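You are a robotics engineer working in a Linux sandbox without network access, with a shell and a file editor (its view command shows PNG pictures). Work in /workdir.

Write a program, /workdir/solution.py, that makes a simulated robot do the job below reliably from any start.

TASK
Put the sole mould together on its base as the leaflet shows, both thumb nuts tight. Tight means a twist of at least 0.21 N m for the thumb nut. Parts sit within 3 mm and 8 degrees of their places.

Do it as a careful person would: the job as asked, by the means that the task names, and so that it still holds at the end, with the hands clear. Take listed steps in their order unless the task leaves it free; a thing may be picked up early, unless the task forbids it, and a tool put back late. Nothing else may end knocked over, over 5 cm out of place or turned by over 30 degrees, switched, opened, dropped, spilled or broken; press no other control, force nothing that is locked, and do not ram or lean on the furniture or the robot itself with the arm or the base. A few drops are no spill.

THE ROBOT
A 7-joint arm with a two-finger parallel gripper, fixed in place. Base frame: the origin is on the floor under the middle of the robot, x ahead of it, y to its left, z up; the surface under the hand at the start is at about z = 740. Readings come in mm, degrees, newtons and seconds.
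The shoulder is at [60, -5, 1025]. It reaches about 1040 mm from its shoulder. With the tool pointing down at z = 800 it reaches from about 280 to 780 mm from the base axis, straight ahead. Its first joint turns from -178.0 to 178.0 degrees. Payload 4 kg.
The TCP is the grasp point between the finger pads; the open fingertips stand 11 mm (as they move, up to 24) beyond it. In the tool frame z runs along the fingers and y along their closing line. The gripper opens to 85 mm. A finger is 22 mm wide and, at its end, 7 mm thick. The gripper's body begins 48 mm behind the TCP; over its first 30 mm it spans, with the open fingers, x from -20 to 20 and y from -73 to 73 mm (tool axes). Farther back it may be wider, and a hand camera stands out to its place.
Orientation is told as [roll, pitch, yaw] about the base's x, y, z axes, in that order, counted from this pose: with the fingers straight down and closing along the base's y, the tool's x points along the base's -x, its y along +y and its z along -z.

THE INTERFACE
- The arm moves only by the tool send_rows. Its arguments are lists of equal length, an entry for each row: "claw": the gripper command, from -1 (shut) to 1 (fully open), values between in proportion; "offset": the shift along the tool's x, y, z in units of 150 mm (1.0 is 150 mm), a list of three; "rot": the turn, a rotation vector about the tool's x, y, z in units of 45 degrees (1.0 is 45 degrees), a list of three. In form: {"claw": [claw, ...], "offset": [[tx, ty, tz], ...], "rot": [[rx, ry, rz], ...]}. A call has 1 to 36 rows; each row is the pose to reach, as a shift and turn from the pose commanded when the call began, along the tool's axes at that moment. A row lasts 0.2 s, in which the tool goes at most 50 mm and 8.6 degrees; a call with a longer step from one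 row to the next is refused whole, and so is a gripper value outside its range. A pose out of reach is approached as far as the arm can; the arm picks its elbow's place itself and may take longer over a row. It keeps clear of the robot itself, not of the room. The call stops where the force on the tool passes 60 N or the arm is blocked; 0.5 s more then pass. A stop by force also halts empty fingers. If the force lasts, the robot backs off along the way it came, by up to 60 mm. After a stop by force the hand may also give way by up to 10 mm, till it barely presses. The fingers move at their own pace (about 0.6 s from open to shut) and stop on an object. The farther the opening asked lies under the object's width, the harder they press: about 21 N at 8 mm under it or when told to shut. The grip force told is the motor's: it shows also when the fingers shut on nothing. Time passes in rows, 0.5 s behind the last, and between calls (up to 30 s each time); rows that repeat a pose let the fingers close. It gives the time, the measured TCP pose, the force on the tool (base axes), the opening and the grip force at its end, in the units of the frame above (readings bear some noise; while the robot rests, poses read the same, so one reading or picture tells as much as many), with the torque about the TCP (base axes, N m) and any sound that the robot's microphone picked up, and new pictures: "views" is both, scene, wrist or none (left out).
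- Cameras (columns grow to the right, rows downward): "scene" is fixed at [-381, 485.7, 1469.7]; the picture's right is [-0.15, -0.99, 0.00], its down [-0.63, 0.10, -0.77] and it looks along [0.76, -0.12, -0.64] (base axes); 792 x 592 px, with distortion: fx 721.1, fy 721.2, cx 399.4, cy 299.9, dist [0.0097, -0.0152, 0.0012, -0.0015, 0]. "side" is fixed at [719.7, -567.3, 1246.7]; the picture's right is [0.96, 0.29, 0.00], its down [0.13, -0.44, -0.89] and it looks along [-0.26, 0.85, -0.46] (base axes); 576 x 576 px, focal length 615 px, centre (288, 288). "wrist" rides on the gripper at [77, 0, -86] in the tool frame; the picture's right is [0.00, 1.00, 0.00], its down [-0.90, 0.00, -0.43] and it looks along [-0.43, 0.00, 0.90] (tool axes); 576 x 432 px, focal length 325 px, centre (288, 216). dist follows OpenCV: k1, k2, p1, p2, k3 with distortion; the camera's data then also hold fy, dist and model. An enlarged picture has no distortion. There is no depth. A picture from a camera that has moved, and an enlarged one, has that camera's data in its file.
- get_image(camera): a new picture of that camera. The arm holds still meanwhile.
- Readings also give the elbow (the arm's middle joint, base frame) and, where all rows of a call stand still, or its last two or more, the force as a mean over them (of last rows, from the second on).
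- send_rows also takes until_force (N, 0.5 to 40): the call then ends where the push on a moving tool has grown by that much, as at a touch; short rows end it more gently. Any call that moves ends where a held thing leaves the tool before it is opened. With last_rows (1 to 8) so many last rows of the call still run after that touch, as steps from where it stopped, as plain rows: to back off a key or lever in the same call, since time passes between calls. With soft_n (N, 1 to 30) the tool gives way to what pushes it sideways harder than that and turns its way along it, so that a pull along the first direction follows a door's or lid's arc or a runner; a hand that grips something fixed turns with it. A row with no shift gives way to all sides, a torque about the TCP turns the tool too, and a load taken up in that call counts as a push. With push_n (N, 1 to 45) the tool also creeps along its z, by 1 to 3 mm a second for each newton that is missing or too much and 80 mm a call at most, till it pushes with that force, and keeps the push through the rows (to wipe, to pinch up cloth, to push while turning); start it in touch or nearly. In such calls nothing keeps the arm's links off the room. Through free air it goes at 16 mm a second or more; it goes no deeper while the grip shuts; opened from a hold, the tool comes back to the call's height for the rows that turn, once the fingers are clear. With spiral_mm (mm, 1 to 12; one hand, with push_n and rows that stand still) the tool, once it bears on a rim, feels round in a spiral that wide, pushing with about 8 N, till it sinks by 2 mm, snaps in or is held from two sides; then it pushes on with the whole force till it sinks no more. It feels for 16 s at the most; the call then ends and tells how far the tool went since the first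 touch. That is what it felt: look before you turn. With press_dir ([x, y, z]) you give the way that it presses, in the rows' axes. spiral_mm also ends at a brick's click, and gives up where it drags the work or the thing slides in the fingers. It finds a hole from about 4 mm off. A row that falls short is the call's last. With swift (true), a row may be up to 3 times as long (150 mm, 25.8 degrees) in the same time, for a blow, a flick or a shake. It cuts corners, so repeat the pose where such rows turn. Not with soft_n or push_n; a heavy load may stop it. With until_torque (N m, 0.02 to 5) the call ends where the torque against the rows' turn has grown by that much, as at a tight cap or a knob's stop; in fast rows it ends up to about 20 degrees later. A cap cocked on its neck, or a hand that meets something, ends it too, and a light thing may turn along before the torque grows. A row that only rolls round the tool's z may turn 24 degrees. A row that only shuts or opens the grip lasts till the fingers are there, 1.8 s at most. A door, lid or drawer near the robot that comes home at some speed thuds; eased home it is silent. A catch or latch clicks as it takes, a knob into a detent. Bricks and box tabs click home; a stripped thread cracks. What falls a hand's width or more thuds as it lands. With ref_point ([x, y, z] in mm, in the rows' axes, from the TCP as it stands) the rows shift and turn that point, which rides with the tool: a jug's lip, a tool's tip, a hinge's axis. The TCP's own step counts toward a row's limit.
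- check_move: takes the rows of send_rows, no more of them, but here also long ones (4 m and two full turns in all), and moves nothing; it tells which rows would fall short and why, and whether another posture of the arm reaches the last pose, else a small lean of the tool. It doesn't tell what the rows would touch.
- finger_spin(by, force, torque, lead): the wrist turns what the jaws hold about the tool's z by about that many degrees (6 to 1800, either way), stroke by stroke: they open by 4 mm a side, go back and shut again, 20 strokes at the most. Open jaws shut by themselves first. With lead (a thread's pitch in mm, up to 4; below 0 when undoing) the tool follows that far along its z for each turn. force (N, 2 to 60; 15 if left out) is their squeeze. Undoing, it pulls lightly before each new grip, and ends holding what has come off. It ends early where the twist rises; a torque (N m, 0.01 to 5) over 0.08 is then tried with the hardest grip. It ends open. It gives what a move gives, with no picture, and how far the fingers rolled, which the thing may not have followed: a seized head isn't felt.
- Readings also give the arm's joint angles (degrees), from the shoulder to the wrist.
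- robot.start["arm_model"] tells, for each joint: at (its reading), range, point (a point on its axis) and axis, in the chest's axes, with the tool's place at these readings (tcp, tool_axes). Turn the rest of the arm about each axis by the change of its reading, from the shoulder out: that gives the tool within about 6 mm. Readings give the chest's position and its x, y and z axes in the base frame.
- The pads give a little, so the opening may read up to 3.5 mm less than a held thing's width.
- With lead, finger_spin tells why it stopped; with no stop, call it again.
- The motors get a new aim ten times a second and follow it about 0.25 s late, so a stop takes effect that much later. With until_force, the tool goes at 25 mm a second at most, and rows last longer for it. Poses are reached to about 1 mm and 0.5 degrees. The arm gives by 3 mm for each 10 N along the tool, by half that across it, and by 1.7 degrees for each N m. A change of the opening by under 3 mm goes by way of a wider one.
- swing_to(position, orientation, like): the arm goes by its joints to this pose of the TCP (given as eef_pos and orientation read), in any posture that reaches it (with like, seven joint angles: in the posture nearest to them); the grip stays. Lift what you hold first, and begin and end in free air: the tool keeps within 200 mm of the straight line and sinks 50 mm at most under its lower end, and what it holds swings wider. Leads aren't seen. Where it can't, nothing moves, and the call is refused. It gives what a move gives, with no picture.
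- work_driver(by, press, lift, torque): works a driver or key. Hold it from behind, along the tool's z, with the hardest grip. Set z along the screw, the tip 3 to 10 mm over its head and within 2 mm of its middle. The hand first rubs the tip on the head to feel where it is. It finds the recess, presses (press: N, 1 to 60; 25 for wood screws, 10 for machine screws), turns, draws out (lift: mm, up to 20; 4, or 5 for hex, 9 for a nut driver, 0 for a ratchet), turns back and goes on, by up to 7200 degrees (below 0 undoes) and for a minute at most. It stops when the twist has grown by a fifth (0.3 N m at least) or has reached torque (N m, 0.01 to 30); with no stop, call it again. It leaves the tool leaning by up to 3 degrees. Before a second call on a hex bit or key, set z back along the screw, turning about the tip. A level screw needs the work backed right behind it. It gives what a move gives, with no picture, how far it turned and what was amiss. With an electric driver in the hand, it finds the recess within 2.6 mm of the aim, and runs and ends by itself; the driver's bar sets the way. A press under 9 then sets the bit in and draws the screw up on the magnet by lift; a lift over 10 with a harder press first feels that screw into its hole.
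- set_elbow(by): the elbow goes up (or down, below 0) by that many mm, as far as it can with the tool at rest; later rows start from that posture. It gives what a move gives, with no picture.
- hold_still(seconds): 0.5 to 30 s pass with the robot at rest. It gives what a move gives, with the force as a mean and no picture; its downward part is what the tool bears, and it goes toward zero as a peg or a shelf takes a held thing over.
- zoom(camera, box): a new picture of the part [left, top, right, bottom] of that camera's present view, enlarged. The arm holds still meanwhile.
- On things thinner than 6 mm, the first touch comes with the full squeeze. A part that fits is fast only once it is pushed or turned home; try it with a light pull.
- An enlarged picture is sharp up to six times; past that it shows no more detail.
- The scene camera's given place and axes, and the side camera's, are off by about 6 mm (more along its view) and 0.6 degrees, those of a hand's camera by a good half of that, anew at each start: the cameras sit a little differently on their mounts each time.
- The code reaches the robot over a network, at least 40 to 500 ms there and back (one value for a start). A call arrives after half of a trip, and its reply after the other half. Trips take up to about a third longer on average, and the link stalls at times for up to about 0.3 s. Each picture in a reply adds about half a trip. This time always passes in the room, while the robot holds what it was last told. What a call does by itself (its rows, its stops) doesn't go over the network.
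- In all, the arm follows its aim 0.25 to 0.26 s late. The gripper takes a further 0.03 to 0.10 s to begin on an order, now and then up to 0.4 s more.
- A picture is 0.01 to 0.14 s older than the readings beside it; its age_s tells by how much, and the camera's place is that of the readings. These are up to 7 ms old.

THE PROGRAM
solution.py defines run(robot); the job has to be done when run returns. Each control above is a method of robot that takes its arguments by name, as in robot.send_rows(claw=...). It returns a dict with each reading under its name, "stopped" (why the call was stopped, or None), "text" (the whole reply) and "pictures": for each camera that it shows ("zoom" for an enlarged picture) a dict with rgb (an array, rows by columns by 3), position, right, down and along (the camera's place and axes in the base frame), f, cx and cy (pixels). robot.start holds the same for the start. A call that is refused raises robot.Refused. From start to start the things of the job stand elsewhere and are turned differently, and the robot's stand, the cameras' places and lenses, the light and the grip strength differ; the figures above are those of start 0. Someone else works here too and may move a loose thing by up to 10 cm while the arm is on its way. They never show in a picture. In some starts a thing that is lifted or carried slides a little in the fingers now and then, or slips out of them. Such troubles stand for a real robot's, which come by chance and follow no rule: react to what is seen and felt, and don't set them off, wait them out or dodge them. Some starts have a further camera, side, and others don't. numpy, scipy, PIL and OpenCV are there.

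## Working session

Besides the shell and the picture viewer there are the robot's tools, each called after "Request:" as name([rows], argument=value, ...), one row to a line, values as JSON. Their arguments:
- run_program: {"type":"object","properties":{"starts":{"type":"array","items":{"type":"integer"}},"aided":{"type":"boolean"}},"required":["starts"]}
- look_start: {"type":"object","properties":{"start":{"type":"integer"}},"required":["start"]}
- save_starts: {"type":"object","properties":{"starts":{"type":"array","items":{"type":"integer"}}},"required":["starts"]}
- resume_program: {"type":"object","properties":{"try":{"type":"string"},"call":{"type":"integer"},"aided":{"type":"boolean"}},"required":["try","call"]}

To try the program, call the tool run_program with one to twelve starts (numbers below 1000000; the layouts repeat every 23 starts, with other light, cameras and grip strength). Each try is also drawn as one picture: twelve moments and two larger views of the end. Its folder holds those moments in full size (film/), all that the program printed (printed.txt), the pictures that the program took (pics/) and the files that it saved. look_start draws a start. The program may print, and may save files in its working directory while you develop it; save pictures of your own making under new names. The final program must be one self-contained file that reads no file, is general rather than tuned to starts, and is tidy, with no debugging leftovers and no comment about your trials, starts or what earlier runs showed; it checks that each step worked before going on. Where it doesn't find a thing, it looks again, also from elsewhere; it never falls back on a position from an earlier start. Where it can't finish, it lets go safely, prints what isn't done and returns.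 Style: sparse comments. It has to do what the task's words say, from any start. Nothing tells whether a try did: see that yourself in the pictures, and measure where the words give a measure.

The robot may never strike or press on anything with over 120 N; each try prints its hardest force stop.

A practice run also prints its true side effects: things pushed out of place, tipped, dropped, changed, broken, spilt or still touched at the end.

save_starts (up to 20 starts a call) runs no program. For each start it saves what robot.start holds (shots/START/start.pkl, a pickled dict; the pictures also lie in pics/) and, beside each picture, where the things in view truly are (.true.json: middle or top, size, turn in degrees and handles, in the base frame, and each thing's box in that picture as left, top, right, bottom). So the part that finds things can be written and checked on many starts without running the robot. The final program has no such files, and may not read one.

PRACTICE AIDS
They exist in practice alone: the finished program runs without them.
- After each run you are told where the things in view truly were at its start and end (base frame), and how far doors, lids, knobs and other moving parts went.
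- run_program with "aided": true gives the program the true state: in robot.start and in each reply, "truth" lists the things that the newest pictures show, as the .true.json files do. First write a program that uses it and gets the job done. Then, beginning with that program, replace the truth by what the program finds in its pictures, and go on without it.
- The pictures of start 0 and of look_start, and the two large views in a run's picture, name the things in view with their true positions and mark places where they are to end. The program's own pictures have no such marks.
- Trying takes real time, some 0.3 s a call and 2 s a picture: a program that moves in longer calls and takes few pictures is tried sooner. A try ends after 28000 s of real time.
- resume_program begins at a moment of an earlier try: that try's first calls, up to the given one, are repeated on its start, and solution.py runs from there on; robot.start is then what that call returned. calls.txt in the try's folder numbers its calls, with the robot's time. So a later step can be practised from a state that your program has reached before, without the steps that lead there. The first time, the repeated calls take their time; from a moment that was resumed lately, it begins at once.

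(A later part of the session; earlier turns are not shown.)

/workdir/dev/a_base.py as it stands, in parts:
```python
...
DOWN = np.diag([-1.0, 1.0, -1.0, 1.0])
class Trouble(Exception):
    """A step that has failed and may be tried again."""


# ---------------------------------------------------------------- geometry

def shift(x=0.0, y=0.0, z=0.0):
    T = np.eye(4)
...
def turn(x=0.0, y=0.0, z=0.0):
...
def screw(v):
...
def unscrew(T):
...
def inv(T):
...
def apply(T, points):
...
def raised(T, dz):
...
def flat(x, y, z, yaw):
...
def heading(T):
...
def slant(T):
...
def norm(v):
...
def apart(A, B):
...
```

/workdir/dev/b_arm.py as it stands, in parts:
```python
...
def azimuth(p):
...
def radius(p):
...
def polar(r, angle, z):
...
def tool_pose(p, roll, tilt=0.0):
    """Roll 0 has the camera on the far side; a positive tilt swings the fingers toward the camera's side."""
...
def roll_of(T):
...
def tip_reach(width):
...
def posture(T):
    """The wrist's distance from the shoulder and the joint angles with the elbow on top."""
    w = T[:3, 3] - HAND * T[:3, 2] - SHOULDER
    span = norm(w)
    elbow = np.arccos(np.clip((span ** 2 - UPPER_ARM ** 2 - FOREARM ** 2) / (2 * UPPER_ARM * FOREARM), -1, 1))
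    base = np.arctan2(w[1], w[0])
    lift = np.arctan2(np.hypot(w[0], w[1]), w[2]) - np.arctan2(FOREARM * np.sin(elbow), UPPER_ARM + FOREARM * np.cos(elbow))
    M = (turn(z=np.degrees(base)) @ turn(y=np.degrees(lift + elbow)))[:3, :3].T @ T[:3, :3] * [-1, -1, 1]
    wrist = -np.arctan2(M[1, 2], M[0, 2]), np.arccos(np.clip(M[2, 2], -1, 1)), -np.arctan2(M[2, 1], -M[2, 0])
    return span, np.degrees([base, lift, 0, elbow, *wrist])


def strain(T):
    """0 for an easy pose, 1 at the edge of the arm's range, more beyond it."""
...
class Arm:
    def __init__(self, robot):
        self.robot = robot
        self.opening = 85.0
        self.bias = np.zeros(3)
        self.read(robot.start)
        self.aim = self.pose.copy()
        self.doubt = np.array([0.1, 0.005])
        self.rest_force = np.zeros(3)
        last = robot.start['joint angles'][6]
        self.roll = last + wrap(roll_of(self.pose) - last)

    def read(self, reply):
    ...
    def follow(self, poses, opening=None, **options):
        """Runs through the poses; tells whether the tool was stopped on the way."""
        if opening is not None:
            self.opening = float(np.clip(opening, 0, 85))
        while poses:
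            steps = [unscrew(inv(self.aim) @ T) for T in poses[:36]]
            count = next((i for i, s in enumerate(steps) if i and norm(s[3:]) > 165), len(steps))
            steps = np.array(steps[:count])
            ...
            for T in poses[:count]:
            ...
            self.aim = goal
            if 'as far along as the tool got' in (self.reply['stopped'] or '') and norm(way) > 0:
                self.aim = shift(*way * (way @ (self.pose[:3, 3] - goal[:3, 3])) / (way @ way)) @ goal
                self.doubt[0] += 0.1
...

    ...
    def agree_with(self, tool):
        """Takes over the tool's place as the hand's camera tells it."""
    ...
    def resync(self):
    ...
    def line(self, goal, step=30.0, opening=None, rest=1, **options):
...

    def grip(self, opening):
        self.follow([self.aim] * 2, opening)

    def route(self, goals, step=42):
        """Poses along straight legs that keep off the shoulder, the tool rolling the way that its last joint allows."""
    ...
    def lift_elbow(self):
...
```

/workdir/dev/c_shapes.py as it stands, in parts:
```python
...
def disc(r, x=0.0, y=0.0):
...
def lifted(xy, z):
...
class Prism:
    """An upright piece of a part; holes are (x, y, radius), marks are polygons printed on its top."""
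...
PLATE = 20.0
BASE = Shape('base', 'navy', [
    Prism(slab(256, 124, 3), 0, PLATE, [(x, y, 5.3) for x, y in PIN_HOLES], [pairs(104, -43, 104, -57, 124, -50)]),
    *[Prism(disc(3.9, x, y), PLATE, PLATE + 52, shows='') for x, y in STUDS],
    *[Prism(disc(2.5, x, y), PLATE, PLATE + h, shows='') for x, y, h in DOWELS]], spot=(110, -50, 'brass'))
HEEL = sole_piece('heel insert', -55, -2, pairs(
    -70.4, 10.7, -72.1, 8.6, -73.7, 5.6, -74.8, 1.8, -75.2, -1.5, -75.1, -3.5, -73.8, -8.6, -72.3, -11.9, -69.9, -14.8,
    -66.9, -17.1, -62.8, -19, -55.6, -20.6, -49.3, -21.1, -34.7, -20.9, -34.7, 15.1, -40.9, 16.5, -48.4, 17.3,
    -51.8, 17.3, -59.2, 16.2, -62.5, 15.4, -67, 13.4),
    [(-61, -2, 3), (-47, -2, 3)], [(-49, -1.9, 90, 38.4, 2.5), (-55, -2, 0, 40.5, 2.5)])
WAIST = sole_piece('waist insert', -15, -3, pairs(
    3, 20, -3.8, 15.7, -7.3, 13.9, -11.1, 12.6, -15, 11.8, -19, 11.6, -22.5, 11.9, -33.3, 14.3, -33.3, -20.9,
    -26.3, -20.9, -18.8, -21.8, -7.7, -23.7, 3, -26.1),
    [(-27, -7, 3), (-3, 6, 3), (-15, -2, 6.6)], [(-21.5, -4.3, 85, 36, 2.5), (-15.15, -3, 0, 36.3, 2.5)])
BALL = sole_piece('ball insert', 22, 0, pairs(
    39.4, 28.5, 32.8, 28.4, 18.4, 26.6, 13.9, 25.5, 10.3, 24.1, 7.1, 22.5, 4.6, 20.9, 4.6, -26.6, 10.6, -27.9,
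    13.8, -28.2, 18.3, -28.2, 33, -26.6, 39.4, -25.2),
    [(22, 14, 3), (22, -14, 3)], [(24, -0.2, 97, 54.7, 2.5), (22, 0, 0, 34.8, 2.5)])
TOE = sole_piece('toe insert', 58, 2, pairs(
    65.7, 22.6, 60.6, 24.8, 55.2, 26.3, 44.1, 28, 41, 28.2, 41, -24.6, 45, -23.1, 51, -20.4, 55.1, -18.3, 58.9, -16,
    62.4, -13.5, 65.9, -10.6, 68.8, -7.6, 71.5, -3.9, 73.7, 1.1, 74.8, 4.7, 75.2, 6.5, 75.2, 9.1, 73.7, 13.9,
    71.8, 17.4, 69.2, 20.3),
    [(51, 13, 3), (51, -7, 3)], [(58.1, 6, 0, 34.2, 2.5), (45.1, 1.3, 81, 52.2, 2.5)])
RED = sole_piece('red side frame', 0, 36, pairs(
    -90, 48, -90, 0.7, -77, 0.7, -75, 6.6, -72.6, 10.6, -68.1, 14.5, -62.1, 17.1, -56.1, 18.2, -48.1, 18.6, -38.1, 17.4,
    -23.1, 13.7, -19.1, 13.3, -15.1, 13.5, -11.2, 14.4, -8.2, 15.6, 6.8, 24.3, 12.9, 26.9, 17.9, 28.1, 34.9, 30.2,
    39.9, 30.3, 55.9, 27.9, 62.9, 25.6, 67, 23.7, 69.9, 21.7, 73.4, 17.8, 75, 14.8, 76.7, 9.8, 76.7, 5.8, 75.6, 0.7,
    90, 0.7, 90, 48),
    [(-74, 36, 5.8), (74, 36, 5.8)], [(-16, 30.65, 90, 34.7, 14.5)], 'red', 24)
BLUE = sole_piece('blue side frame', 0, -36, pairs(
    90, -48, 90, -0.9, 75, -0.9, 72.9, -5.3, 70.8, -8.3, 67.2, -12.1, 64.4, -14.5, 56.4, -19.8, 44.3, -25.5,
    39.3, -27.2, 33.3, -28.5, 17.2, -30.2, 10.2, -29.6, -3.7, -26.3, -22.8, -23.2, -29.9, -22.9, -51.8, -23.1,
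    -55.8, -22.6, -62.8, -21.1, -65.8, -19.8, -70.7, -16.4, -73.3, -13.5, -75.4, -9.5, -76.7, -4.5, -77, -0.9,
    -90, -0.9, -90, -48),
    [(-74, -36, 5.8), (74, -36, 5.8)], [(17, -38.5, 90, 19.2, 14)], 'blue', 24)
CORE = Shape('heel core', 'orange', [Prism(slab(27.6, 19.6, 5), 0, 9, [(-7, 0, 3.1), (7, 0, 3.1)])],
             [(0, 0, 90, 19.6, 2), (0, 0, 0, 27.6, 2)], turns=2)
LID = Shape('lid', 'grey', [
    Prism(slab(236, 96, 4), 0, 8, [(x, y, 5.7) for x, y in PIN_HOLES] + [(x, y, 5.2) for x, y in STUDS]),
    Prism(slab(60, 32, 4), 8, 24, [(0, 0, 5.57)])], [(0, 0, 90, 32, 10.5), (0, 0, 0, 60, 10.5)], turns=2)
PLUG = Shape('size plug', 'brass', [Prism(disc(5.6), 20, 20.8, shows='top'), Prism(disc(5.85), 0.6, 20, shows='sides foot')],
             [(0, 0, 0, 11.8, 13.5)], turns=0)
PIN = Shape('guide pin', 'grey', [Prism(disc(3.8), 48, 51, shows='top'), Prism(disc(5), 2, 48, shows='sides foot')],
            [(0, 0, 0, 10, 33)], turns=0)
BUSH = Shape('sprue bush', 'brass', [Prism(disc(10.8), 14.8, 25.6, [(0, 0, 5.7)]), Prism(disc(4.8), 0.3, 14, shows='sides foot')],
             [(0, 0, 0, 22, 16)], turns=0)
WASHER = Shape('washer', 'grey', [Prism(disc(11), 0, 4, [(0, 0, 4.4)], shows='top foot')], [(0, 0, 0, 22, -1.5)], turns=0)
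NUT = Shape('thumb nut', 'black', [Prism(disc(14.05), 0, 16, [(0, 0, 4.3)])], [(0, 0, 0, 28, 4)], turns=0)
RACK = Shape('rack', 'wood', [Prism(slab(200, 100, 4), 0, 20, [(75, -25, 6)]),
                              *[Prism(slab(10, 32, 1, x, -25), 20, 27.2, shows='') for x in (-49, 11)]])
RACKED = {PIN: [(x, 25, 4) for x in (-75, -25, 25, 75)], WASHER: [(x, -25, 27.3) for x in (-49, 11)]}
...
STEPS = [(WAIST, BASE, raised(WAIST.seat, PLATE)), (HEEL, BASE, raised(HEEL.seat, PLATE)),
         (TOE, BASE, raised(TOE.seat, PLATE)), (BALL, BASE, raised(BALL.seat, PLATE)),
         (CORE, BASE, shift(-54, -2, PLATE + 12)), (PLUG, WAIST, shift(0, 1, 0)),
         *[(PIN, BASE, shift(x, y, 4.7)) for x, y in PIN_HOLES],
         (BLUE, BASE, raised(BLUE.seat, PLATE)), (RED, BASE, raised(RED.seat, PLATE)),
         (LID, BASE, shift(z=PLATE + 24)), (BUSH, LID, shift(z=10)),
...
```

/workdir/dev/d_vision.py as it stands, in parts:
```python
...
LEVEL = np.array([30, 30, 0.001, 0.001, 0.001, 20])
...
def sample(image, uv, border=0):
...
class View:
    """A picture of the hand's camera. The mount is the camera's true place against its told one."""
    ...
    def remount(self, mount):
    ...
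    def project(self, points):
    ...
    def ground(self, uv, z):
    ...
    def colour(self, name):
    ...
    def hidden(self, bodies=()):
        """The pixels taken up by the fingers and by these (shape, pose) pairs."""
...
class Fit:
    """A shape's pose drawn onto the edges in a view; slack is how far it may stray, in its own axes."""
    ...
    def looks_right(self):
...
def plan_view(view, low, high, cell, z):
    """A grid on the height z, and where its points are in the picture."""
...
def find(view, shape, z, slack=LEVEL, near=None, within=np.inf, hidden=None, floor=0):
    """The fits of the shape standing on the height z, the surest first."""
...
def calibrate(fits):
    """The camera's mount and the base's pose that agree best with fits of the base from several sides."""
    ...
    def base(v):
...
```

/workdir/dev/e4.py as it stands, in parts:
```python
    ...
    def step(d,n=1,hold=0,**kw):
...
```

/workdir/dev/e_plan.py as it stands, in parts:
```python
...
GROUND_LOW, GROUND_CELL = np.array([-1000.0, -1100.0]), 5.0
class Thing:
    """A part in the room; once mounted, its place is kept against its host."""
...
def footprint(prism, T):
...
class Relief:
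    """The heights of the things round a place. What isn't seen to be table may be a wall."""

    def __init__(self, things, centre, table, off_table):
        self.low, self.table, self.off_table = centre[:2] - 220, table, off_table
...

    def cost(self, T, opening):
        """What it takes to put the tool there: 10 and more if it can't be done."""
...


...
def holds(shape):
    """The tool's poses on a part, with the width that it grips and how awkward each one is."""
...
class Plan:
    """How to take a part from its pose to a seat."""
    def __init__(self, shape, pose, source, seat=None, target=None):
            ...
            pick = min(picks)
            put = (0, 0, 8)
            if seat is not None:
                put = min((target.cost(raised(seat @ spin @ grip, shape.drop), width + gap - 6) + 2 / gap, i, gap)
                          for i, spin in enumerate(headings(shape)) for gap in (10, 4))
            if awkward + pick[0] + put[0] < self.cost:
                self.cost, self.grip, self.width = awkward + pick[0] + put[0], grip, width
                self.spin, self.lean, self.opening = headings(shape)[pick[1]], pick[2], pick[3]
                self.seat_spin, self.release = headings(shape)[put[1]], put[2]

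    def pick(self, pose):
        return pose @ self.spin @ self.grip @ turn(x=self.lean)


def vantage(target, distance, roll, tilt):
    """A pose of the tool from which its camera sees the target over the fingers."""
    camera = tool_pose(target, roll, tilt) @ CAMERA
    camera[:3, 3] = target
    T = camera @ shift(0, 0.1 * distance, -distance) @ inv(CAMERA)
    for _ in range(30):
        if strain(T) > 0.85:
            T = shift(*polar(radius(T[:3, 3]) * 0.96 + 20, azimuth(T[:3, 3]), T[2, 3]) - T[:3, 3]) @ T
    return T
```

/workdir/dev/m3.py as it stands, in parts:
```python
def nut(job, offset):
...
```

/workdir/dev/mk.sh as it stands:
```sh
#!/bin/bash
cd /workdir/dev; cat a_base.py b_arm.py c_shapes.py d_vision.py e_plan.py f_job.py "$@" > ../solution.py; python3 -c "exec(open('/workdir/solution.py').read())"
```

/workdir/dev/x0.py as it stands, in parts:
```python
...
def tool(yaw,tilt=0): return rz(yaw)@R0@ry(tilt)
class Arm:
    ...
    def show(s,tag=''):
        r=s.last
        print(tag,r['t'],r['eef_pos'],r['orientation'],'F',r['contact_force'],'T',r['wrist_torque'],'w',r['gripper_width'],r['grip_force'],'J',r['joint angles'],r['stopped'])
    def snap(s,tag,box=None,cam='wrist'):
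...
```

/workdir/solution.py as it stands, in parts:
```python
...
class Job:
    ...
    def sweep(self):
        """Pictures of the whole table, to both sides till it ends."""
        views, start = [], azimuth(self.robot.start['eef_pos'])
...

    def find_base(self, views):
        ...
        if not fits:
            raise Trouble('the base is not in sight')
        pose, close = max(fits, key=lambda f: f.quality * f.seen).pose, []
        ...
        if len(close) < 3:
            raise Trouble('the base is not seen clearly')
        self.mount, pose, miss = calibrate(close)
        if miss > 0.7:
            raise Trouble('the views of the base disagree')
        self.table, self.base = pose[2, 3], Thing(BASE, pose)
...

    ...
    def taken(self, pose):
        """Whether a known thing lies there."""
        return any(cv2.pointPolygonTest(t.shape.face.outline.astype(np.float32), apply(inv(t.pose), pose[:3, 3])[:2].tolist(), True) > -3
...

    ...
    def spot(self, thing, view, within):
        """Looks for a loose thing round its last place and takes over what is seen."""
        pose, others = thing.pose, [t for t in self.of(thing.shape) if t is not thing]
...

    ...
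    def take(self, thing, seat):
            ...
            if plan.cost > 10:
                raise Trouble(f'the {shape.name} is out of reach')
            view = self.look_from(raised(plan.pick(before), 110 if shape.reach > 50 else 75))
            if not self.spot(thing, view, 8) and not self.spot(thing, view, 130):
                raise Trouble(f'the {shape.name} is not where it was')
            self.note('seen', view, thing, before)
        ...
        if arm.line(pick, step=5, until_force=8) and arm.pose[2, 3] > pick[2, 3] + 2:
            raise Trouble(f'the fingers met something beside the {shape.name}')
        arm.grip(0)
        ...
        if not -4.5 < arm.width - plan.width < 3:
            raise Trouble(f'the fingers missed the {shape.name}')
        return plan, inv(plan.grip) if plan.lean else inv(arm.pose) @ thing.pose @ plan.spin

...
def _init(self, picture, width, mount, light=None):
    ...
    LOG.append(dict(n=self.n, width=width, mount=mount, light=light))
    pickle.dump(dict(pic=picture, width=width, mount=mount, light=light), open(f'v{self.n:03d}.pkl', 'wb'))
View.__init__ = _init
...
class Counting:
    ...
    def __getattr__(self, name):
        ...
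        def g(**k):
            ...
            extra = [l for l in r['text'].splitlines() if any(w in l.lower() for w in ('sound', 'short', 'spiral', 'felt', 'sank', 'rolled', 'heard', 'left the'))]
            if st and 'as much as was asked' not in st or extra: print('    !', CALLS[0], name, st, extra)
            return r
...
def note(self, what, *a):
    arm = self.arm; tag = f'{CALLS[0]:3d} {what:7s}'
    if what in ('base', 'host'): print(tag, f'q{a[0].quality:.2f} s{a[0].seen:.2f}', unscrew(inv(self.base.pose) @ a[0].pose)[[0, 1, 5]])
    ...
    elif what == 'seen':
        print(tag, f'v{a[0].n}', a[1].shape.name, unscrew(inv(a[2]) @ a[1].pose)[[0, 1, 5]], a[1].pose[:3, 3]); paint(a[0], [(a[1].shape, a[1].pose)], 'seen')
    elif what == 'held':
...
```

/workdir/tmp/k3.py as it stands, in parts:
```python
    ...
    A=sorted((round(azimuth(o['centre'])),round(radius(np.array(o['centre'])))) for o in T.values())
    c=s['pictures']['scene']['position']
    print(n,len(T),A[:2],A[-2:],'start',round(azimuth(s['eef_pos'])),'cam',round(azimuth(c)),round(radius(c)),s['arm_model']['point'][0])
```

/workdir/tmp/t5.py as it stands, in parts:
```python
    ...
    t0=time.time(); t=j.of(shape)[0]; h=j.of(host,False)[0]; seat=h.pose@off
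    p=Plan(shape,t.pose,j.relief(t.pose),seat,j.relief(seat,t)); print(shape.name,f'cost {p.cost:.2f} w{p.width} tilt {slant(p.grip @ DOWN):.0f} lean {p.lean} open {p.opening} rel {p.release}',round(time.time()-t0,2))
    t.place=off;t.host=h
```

```bash
cd /workdir/dev; python3 - <<'E'
import re
def sub(f,a,b,n=1):
    s=open(f).read(); assert a in s,(f,a); open(f,'w').write(s.replace(a,b,n))
sub('c_shapes.py',"[Prism(disc(14.05), 0, 16, [(0, 0, 4.3)])], [(0, 0, 0, 28, 4)]","[Prism(disc(14.05), 6, 16, [(0, 0, 4.3)]), Prism(disc(10), 0, 6, shows='')],\n            [(0, 0, 0, 28, 4)]")
sub('b_arm.py',"        self.opening = 85.0\n","        self.opening, self.load = 85.0, 0.0\n")
sub('b_arm.py',"""            if 'as far along as the tool got' in (self.reply['stopped'] or '') and norm(way) > 0:
""","""            if self.width < self.load - 5:
                self.load = 0.0
                self.resync()
                raise Trouble('the part slipped out of the fingers')
            if 'as far along as the tool got' in (self.reply['stopped'] or '') and norm(way) > 0:
""")
sub('b_arm.py',"""    def grip(self, opening):
        self.follow([self.aim] * 2, opening)
""","""    def grip(self, opening):
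        self.load = 0.0
        self.follow([self.aim] * 2, opening)
""")
sub('e_plan.py',"""    def pick(self, pose):
        return pose @ self.spin @ self.grip @ turn(x=self.lean)
""","""    def pick(self, pose):
        return pose @ self.spin @ self.grip @ turn(x=self.lean)


def drop_off(shape, seat, hold, width, relief):
    \"\"\"The cost of putting a held part on the seat, the heading that is best for it and the room to open.\"\"\"
    cost, i, gap = min((relief.cost(raised(seat @ spin @ inv(hold), shape.drop), width + gap - 6) + 2 / gap, i, gap)
                       for i, spin in enumerate(headings(shape)) for gap in (10, 4))
    return cost, seat @ headings(shape)[i], gap


def stroke(nut, relief):
    \"\"\"The tool's first and last hold on a nut for one clockwise stroke, as a pose and an angle.\"\"\"
    options = []
    for grip, width, awkward in holds(NUT):
        costs = [relief.cost(nut @ spin @ grip, width + 12) for spin in headings(NUT)]
        for first in range(24):
            for count in range(3, 13):
                worst = max(costs[first - k] for k in range(count + 1))
                options.append((worst + awkward + 12 / count, 15 * count, headings(NUT)[first] @ grip))
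    return min(options, key=lambda option: option[0])
""")
sub('e_plan.py',"""            put = (0, 0, 8)
            if seat is not None:
                put = min((target.cost(raised(seat @ spin @ grip, shape.drop), width + gap - 6) + 2 / gap, i, gap)
                          for i, spin in enumerate(headings(shape)) for gap in (10, 4))
            if awkward + pick[0] + put[0] < self.cost:
                self.cost, self.grip, self.width = awkward + pick[0] + put[0], grip, width
                self.spin, self.lean, self.opening = headings(shape)[pick[1]], pick[2], pick[3]
                self.seat_spin, self.release = headings(shape)[put[1]], put[2]
""","""            cost = awkward + pick[0] + (0 if seat is None else drop_off(shape, seat, inv(grip), width, target)[0])
            if cost < self.cost:
                self.cost, self.grip, self.width = cost, grip, width
                self.spin, self.lean, self.opening = headings(shape)[pick[1]], pick[2], pick[3]
""")
E
cat > f_job.py <<'E'
# ---------------------------------------------------------------- the job

ANY_HEIGHT = LEVEL + [0, 0, 6, 0, 0, 0]
SEARCH_ORDER = (RACK, LID, RED, BLUE, WAIST, BALL, HEEL, TOE, NUT, BUSH, CORE, PLUG, PIN, WASHER)
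CARRY_HEIGHT = 84
THREAD, PITCH, TIGHT = 7.5, 1.25, 0.25


class Job:
    def __init__(self, robot):
        self.robot, self.arm = robot, Arm(robot)
        self.mount, self.light, self.table = np.eye(4), None, 740.0
        self.things, self.held = [], None
        self.ground = np.zeros((441, 421), np.uint8)

    # ------------------------------------------------------------ moving and looking

    def hanging(self, T):
        """How far the fingers, or what they hold, reach under the TCP."""
        points = [[0, 0, 26]]
        if self.arm.load:
            points += [p for prism in self.held.shape.prisms for z in (prism.low, prism.high)
                       for p in apply(self.held.place, lifted(prism.outline, z))]
        return T[2, 3] - apply(T, points)[:, 2].min()

    def clear(self, T):
        """The pose, raised till it clears all that is on the table."""
        return raised(T, max(0, self.table + CARRY_HEIGHT + self.hanging(T) - T[2, 3]))

    def move(self, goal, opening=None):
        arm = self.arm
        stops = [self.clear(T) for T in (arm.aim, goal) if self.clear(T)[2, 3] > T[2, 3] + 1]
        if arm.follow(arm.route([*stops, goal]) + [goal], opening) and arm.reply['stopped']:
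            raise Trouble(arm.reply['stopped'])
        arm.lift_elbow()

    def look(self):
        reply = self.robot.get_image(camera='wrist')
        view = View(reply['pictures']['wrist'], self.arm.width, self.mount, self.light)
        self.light = view.light
        self.arm.agree_with(view.tool)
        return view

    def look_from(self, T):
        self.move(self.clear(T))
        if not self.arm.load and self.arm.opening < 85:
            self.arm.grip(85)
        return self.look()

    def sweep(self, height=230):
        """Pictures of the whole table, to both sides till it ends."""
        views, start = [], azimuth(self.robot.start['eef_pos'])
        for way in (1, -1):
            for k in range(way < 0, 6):
                angle, rings = np.clip(start + 30 * way * k, -100, 100), [(400, 25), (620, 33)]
                pair = [self.look_from(tool_pose(polar(r, angle, self.table + height), 0, tilt))
                        for r, tilt in rings[::1 - k % 2 * 2]]
                views += pair
                ahead = np.array([polar(r, angle + way * a, self.table) for r in range(300, 850, 20) for a in (20, 25)])
                if way * angle == 100 or max(sample(view.colour('table'), view.project(ahead)).mean() for view in pair) < 0.04:
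                    break
        return views

    def look_round(self, place):
        return [self.look_from(vantage(place, 270, roll, tilt)) for roll, tilt in ((-70, 0), (0, 16), (70, 0))]

    # ------------------------------------------------------------ keeping stock

    def survey(self):
        for height in (230, 190, 270):
            views = self.sweep(height)
            try:
                self.find_base(views)
                return self.take_stock(views)
            except Trouble as trouble:
                print(f'Looking again: {trouble}.')
        raise Trouble('the base was not found')

    def find_base(self, views):
        fits = [fit for view in views for fit in find(view, BASE, self.table, ANY_HEIGHT)]
        if not fits:
            raise Trouble('the base is not in sight')
        pose, close = max(fits, key=lambda f: f.quality * f.seen).pose, []
        for roll, tilt in ((-105, 0), (-35, 25), (35, 0), (105, 20), (0, 12)):
            view = self.look_from(vantage(apply(pose, [0, 0, PLATE]), 250, roll, tilt))
            for fit in find(view, BASE, pose[2, 3], ANY_HEIGHT, pose[:3, 3], 130)[:1]:
                close.append(Fit(view, BASE, fit.pose, [9, 9, 9, 2, 2, 2], span=2))
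                pose = flat(*fit.pose[:2, 3], self.table, heading(fit.pose))
        close = [fit for fit in close if apart(fit.pose, pose) < 25]
        if len(close) < 3:
            raise Trouble('the base is not seen clearly')
        mount, pose, miss = calibrate(close)
        if miss > 0.7:
            raise Trouble('the views of the base disagree')
        self.mount, self.table, self.base = mount, pose[2, 3], Thing(BASE, pose)
        self.things = [self.base]
        views += [fit.view for fit in close]
        for view in views:
            view.remount(self.mount)

    def of(self, shape, loose=True):
        return [t for t in self.things if t.shape is shape and not (loose and t.host)]

    def missing(self, shape):
        wanted = max(1, sum(step[0] is shape for step in STEPS))
        return wanted > len(self.of(shape, False)) + bool(self.arm.load and self.held.shape is shape)

    def taken(self, pose):
        """Whether a known thing lies there."""
        return any(cv2.pointPolygonTest(t.shape.face.outline.astype(np.float32), apply(inv(t.pose), pose[:3, 3])[:2].tolist(), True) > -3
                   for t in self.things if t.shape is not RACK or pose[2, 3] < self.table + 2)

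    def floor(self, shape, pose):
        """The height under which a part in a hole is out of sight."""
        return self.table + 20 if shape is PIN and pose[2, 3] > self.table + 2 else 0

    def take_stock(self, views):
        """Adds the parts that are still missing, and what is seen of the table."""
        for shape in SEARCH_ORDER:
            for rack in self.of(RACK):
                for T in (rack.pose @ shift(*slot) for slot in RACKED.get(shape, ())):
                    if self.missing(shape) and not self.taken(T) and any(
                            find(view, shape, T[2, 3], near=T[:3, 3], within=4, floor=self.floor(shape, T)) for view in views):
                        self.things.append(Thing(shape, T))
            fits = []
            for view in views:
                if self.missing(shape):
                    fits += find(view, shape, self.table)
                    for fit in fits:
                        if fit.quality * fit.seen > 0.85 and self.missing(shape) and not self.taken(fit.pose):
                            self.things.append(Thing(shape, fit.pose))
            for fit in sorted(fits, key=lambda f: -f.quality * f.seen):
                if self.missing(shape) and not self.taken(fit.pose):
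                    self.things.append(Thing(shape, fit.pose))
        for view in views:
            _, uv = plan_view(view, GROUND_LOW, GROUND_LOW + GROUND_CELL * (np.array(self.ground.shape[::-1]) - 1), GROUND_CELL, self.table)
            self.ground |= sample(view.colour('table'), uv) > 0.7
        for thing in self.things:
            outline = (footprint(thing.shape.face, thing.pose)[0] - GROUND_LOW) / GROUND_CELL
            cv2.fillPoly(self.ground, [np.round(outline).astype(np.int32)], 1)
        solid = cv2.morphologyEx(self.ground, cv2.MORPH_CLOSE, np.ones((9, 9)))
        self.off_table = cv2.distanceTransform(1 - solid, cv2.DIST_L2, 3) * GROUND_CELL
        self.note('stock')

    def review(self, views):
        """Forgets the loose things that the views show to be gone, and looks for all that is missing."""
        for thing in [t for t in self.things if not t.host and t is not self.base]:
            fits = [Fit(view, thing.shape, thing.pose, floor=self.floor(thing.shape, thing.pose)) for view in views]
            fits = [fit for fit in fits if fit.seen > 0.7 and norm(fit.pose[:3, 3] - fit.view.eye) < 400]
            if fits and not any(fit.quality > 0.5 and fit.looks_right() for fit in fits):
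                self.things.remove(thing)
        self.take_stock(views)

    def search(self, shape):
        """Looks for a part, first round the hand and then all over the table."""
        self.review(self.look_round(np.r_[self.arm.pose[:2, 3], self.table]))
        for height in (190, 240):
            if not self.of(shape):
                self.review(self.sweep(height))
        if not self.of(shape):
            raise Stuck(f'the {shape.name} was not found')

    def relief(self, pose, without=None):
        return Relief([t for t in self.things if t is not without], pose[:3, 3], self.table, self.off_table)

    def spot(self, thing, view, within):
        """Looks for a loose thing round its last place and takes over what is seen."""
        pose, others = thing.pose, [t for t in self.of(thing.shape) if t is not thing]
        fits = find(view, thing.shape, pose[2, 3], near=pose[:3, 3], within=within, floor=self.floor(thing.shape, pose))
        fits = [fit for fit in fits if all(apart(fit.pose, t.pose) > 10 for t in others)]
        if fits:
            thing.place = min((fits[0].pose @ spin for spin in headings(thing.shape)), key=lambda T: abs(heading(inv(pose) @ T)))
        return bool(fits)

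    def screen(self, view, thing):
        """The pixels in which the fingers, their load or other parts of the mould hide the thing."""
        top = thing.pose[2, 3] + thing.shape.face.high
        bodies = [(t.shape, t.pose) for t in self.things if t.host and t is not thing and t.pose[2, 3] + t.shape.height > top]
        return view.hidden(bodies + ([(self.held.shape, view.tool @ self.held.place)] if self.arm.load else []))

    def track(self, thing, view, least=0.06):
        """Renews the pose of the base or of a part on it; tells whether the view shows it well enough for that."""
        fit = Fit(view, thing.shape, thing.pose, hidden=self.screen(view, thing), span=2 if thing.host else 3)
        self.note('track', fit, thing)
        if fit.quality < 0.6 or fit.seen < least:
            return False
        change = unscrew(inv(thing.pose) @ fit.pose)
        trust = 1 if norm(change[:2]) > 2 else np.clip(2.5 * fit.seen, 0.4, 0.9)
        thing.place = thing.place @ screw(trust * change)
        return True

    def track_base(self, view):
        """Makes sure of the base's pose, from other sides if need be; tells whether this view did."""
        if self.track(self.base, view):
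            return True
        for roll, x, y in ((0, 0, 65), (0, 0, -65), (-60, 0, 0), (60, 0, 0)):
            T = self.clear(flat(*view.tool[:3, 3], 0) @ turn(z=roll) @ shift(*-view.tool[:3, 3]) @ view.tool @ shift(x, y))
            if strain(T) < 1 and self.track(self.base, self.look_from(T)):
                return False
        raise Trouble('the base is not where it was')

    # ------------------------------------------------------------ handling

    def take(self, thing, seat):
        """Grips the thing so that it can go to the seat; tells whether there was such a grip."""
        arm, shape = self.arm, thing.shape
        for _ in range(3):
            before = thing.pose
            plan = Plan(shape, before, self.relief(before), seat, self.relief(seat, thing))
            direct = plan.cost < 10
            if not direct:
                plan = Plan(shape, before, self.relief(before))
            self.note('plan', plan, direct)
            if plan.cost > 10:
                raise Trouble(f'the {shape.name} is out of reach')
            view = self.look_from(raised(plan.pick(before), 110 if shape.reach > 50 else 75))
            if not self.spot(thing, view, 8) and not (before[2, 3] < self.table + 2 and self.spot(thing, view, 130)):
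                self.things.remove(thing)
                raise Trouble(f'the {shape.name} is not where it was')
            self.note('seen', view, thing, before)
            if apart(before, thing.pose) < 8 and (not shape.turns or abs(heading(inv(before) @ thing.pose)) < 8):
                break
        pick = plan.pick(thing.pose)
        arm.line(raised(pick, 45), opening=plan.opening)
        if arm.line(pick, step=5, until_force=8) and arm.pose[2, 3] > pick[2, 3] + 3:
            raise Trouble(f'the fingers met something beside the {shape.name}')
        arm.grip(0)
        self.note('grip', pick)
        if not -4.5 < arm.width - plan.width < 3:
            arm.grip(plan.opening)
            raise Trouble(f'the fingers missed the {shape.name}')
        self.things.remove(thing)
        self.held = Thing(shape, inv(plan.grip) if plan.lean else inv(arm.pose) @ thing.pose @ plan.spin)
        arm.load = arm.width
        return direct

    def see_held(self, view):
        """Renews the held part's place in the fingers, in which it may have slid or swung."""
        shape, hold, slack = self.held.shape, self.held.place, [2, 2, 0.7, 1.5, 1.5, 3]
        best = Fit(view, shape, view.tool @ hold, slack)
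        self.note('held', best, hold)
        if best.quality < 0.75:
            pads = shift(z=tip_reach(self.arm.width) - 6)
            slides = [(x, z, a) for x in (0, -4, 4, -8, 8) for z in (0, 3, 6) for a in (0, -6, 6, -13, 13)]
            fits = [Fit(view, shape, view.tool @ shift(x, 0, z) @ pads @ turn(y=a) @ inv(pads) @ hold, slack) for x, z, a in slides]
            rival = max(fits, key=lambda fit: fit.quality)
            if rival.quality > best.quality + 0.15:
                best = rival
                self.note('slid', best, hold)
        self.held.place = inv(view.tool) @ best.pose

    def lower(self, goal, play=2.3):
        """Lowers the held part till it bears; tells whether that is at the goal."""
        arm = self.arm
        self.move(raised(goal, max(self.clear(goal)[2, 3], arm.aim[2, 3]) - goal[2, 3]))
        for feel in (False, False, True):
            if feel:
                arm.follow([arm.aim] * 3, push_n=12, spiral_mm=3, press_dir=(-arm.aim[2, :3]).tolist())
                self.note('spiral', goal)
            elif arm.aim[2, 3] < goal[2, 3] + 40:
                arm.line(raised(arm.aim, 1.5))
            arm.line(raised(arm.aim, goal[2, 3] - 4 - arm.aim[2, 3]), step=5, until_force=12)
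            self.note('down', goal)
            if arm.pose[2, 3] < goal[2, 3] + play:
                return True
        return False

    def let_go(self, gap):
        arm = self.arm
        arm.line(raised(arm.aim, max(0, arm.pose[2, 3] - arm.aim[2, 3] - 0.5)))
        arm.grip(arm.load + gap + 1)
        arm.line(raised(arm.aim, 70))

    def set_down(self, seat=None):
        """Puts the held part on a free place of the table, so that it can go on to the seat from there."""
        arm, shape, hold = self.arm, self.held.shape, self.held.place
        places = [polar(r, a, self.table) for r in range(440, 660, 35) for a in range(-100, 101, 4)]
        places = [p for p in places if self.relief(shift(*p)).room(shape.reach + 35)]
        options = []
        for p in sorted(places, key=lambda p: norm(p - arm.pose[:3, 3]) + 0.3 * abs(radius(p) - 540))[:12:3]:
            relief = self.relief(shift(*p))
            for yaw in range(0, 360 // shape.turns, 30) if shape.turns else (0,):
                cost, pose, gap = drop_off(shape, flat(*p, yaw), hold, arm.load, relief)
                if cost < 10 and seat is not None:
                    cost += Plan(shape, pose, relief, seat, self.relief(seat)).cost
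                options.append((cost, pose, gap))
            if min(option[0] for option in options) < 5:
                break
        if not options:
            raise Stuck(f'there is no room for the {shape.name}')
        cost, pose, gap = min(options, key=lambda option: option[0])
        self.note('setdown', cost, unscrew(pose))
        self.see_held(self.look_from(pose @ inv(hold)))
        goal = pose @ inv(self.held.place)
        self.move(self.clear(goal))
        arm.line(raised(goal, -5), step=5, until_force=5)
        self.let_go(gap)
        self.things.append(Thing(shape, pose))

    def put_in(self, shape, host, offset):
        """Brings a part to its seat on the host and leaves it there."""
        arm = self.arm
        if not self.of(shape):
            self.search(shape)
        thing = min(self.of(shape), key=lambda t: radius(t.pose[:3, 3]))
        if not self.take(thing, host.pose @ offset):
            self.set_down(host.pose @ offset)
            if not self.take(self.things[-1], host.pose @ offset):
                raise Trouble(f'no grip takes the {shape.name} to its seat')
        for attempt in range(3):
            cost, seat, gap = drop_off(shape, host.pose @ offset, self.held.place, arm.load, self.relief(host.pose))
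            place = inv(host.pose) @ seat
            view = self.look_from(seat @ inv(self.held.place))
            self.see_held(view)
            if not self.track_base(view):
                view = self.look_from(host.pose @ place @ inv(self.held.place))
                self.see_held(view)
            if host is not self.base:
                self.track(host, view)
            if self.lower(host.pose @ place @ inv(self.held.place)):
                break
        else:
            raise Trouble(f'the {shape.name} does not go in')
        self.let_go(gap)
        thing = Thing(shape, place, host)
        self.things.append(thing)
        self.confirm(thing)
        return thing

    def confirm(self, thing):
        """Checks by sight that a part has stayed in its seat."""
        self.arm.grip(85)
        view = self.look()
        self.track(self.base, view)
        fit = Fit(view, thing.shape, thing.pose, [3, 3, 3, 2, 2, 3], floor=self.table + PLATE)
        self.note('placed', fit, thing)

    def tighten(self, nut):
        """Runs the nut down stroke by stroke, till the twist shows that it is tight."""
        arm = self.arm
        centre = shift(*nut.pose[:3, 3])
        cost, angle, grip = stroke(centre, self.relief(centre))
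        self.note('stroke', cost, angle, slant(grip @ DOWN), roll_of(centre @ grip))
        if cost > 12:
            raise Stuck('a thumb nut is out of reach')
        self.move(self.clear(centre @ grip), 44)
        arm.line(centre @ grip, step=5, until_force=8)
        for _ in range(int(10 * 360 / angle)):
            arm.grip(0)
            self.note('grip', centre @ grip)
            if not 23 < arm.width < 31:
                raise Trouble('the fingers missed the thumb nut')
            arc = [centre @ shift(z=-PITCH * a / 360) @ turn(z=-a) @ grip for a in np.arange(0, angle + 1, 7.5)]
            stopped = arm.follow(arc[1:] + arc[-1:], until_torque=TIGHT + 0.03)
            turned = -heading(arm.pose @ inv(arc[0])) % 360
            twist = arm.reply['wrist_torque'][2] + np.cross(arm.pose[:3, 3] - centre[:3, 3], arm.force)[2] / 1000
            self.note('turned', arc[-1], 'turned', round(turned), 'twist', round(twist, 3), arm.reply['wrist_torque'], arm.reply['joint angles'])
            arm.grip(44)
            if twist > TIGHT or stopped:
                break
            centre = shift(z=-PITCH * turned / 360) @ centre
            arm.follow([centre @ turn(z=-a) @ grip for a in np.linspace(turned, 0, int(turned / 22) + 2)[1:]] + [centre @ grip], swift=True)
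        for k in range(2):
            view = self.look(); fit = Fit(view, NUT, centre, [1, 1, 6, .01, .01, 1]); self.note('placed', fit, nut)
            here = arm.pose @ np.eye(4)
            arm.grip(0)
            for a in range(6):
                arm.follow([centre @ turn(z=-4) @ inv(centre) @ arm.aim] * 2)
                self.note('twist', arm.reply['wrist_torque'], arm.force, heading(arm.pose @ inv(here)), arm.reply['grip_force'])
            arm.grip(44)
            arm.line(here)
        arm.line(raised(arm.aim, 70))

    def recover(self):
        arm = self.arm
        self.move(self.clear(arm.aim))
        if arm.load:
            self.set_down()
        self.review(self.look_round(np.r_[arm.pose[:2, 3], self.table]))

    def do(self, shape, host, offset):
        for _ in range(6):
            try:
                if shape is not NUT:
                    return self.put_in(shape, self.of(host, False)[0], offset)
                return self.tighten(self.put_in(shape, self.base, raised(offset, THREAD)))
            except Trouble as trouble:
                print(f'Trying again: {trouble}.')
                self.recover()
        raise Stuck(f'the {shape.name} could not be put in')

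    def note(self, *args):
        pass


E
python3 - <<'E'
def sub(f,a,b,n=1):
    s=open(f).read(); assert a in s,(f,a); open(f,'w').write(s.replace(a,b,n))
import os; os.chdir('/workdir/dev')
sub('a_base.py','''    """A step that has failed and may be tried again."""
''','''    """A step that has failed and may be tried again."""


class Stuck(Exception):
    """A step that can't be done."""
''')
sub('e_plan.py','''    def cost(self, T, opening):''','''    def room(self, reach):
        """Whether bare table lies this far round the centre."""
        ring = (self.low + 220 + disc(reach + 20) - GROUND_LOW) / GROUND_CELL + 0.5
        column, row = np.indices(self.heights.shape) - 220
        return sample(self.off_table, ring).max() == 0 and self.heights[np.hypot(column, row) < reach].max() < self.table + 1

    def cost(self, T, opening):''')
sub('b_arm.py',"        self.rest_force = np.zeros(3)\n","")
E
cat > dbg.py <<'E'
import pickle, time, sys
np.set_printoptions(precision=1, suppress=True, linewidth=220)
LOG = []
_vi = View.__init__
def _init(self, picture, width, mount, light=None):
    _vi(self, picture, width, mount, light); self.n = len(LOG)
    LOG.append(self.n)
    pickle.dump(dict(pic=picture, width=width, mount=mount, light=light), open(f'v{self.n:03d}.pkl', 'wb'))
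View.__init__ = _init
CALLS = [0]
class Counting:
    def __init__(self, robot): self._r = robot; self.start = robot.start; self.Refused = robot.Refused
    def __getattr__(self, name):
        f = getattr(self._r, name)
        def g(**k):
            r = f(**k); CALLS[0] += 1
            st = r.get('stopped')
            extra = [l for l in r['text'].splitlines() if l != st and any(w in l.lower() for w in ('sound', 'short', 'reach', 'heard'))]
            if st and 'as much as was asked' not in st or extra: log('    !', CALLS[0], name, st, extra)
            return r
        return g
def log(*a):
    with open('log.txt', 'a') as f: _print(*a, file=f)
_print = print
def print(*a):
    _print(CALLS[0], *a); log('>>>', CALLS[0], *a)
FITS = []
def note(self, what, *a):
    arm = self.arm; tag = f'{CALLS[0]:3d} {what:7s}'
    if a and isinstance(a[0], Fit):
        f = a[0]; ref = a[1].pose if isinstance(a[1], Thing) else f.view.tool @ a[1]
        FITS.append(dict(what=what, n=f.view.n, shape=f.shape.name, guess=ref, pose=f.pose, q=f.quality, load=arm.load)); pickle.dump(FITS, open('fits.pkl', 'wb'))
        extra = ('F', arm.force, np.array(arm.reply['wrist_torque']) * 100, 'w', arm.width) if what == 'held' else ()
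        log(tag, f'v{f.view.n} {f.shape.name} q{f.quality:.2f} s{f.seen:.2f}', unscrew(inv(ref) @ f.pose), *extra)
    elif what == 'plan':
        p = a[0]; log(tag, f'cost {p.cost:.2f} w{p.width} tilt {slant(p.grip @ DOWN):.0f} lean {p.lean} open {p.opening}', '' if a[1] else 'RELAY')
    elif what == 'seen':
        log(tag, f'v{a[0].n}', a[1].shape.name, unscrew(inv(a[2]) @ a[1].pose)[[0, 1, 5]], a[1].pose[:3, 3])
    elif what == 'stock':
        log(tag, f'v{len(LOG)}', 'missing', [s.name for s in SEARCH_ORDER if self.missing(s)]); save_state(self, f'c{CALLS[0]}')
    elif a and isinstance(a[0], np.ndarray) and a[0].shape == (4, 4):
        log(tag, 'err', arm.pose[:3, 3] - a[0][:3, 3], unscrew(inv(a[0]) @ arm.pose)[3:], 'F', arm.force, 'w', arm.width, arm.reply['grip_force'], 't', arm.reply['t'], *a[1:])
    else: log(tag, *a)
Job.note = note
SHAPES = {s.name: s for s in list(globals().values()) if isinstance(s, Shape)}
def save_state(job, step):
    d = {k: v for k, v in job.__dict__.items() if k not in ('robot', 'arm', 'things', 'base', 'off_table', 'views', 'held')}
    d['arm'] = {k: v for k, v in job.arm.__dict__.items() if k not in ('robot', 'reply')}
    d['reply'] = {k: v for k, v in job.arm.reply.items() if k != 'pictures'}
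    d['things'] = [(t.shape.name, t.place, job.things.index(t.host) if t.host else None) for t in job.things]
    d['calls'] = CALLS[0]; d['step'] = step
    pickle.dump(d, open(f'state{step}.pkl', 'wb'))
def load_state(robot):
    import base64, zlib
    d = pickle.loads(zlib.decompress(base64.b64decode(STATE)))
    job = Job.__new__(Job); job.robot = robot; job.arm = Arm.__new__(Arm); job.arm.__dict__.update(d.pop('arm')); job.arm.robot = robot; job.arm.reply = d.pop('reply')
    T = d.pop('things'); job.things = [Thing(SHAPES[n], p) for n, p, h in T]; job.held = None
    for t, (n, p, h) in zip(job.things, T): t.host = None if h is None else job.things[h]
    job.base = job.things[0]; CALLS[0] = d.pop('calls'); step = d.pop('step'); job.__dict__.update(d)
    job.take_stock([])
    return job, step
STATE = None
E
cat > m1.py <<'E'
def run(robot):
    t0 = time.time()
    if STATE: job, first = load_state(Counting(robot))
    else:
        job, first = Job(Counting(robot)), 0
        job.survey(); log('mount', unscrew(job.mount), 'base', unscrew(job.base.pose))
    try:
        for k in range(first, 18):
            save_state(job, k); log('==', k, STEPS[k][0].name, round(time.time() - t0))
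            job.do(*STEPS[k])
        print('done', round(time.time() - t0))
    except (Stuck, Trouble) as e:
        print('STUCK', k, e)
E
./mk.sh dbg.py m1.py
```

```text
(no output)
```

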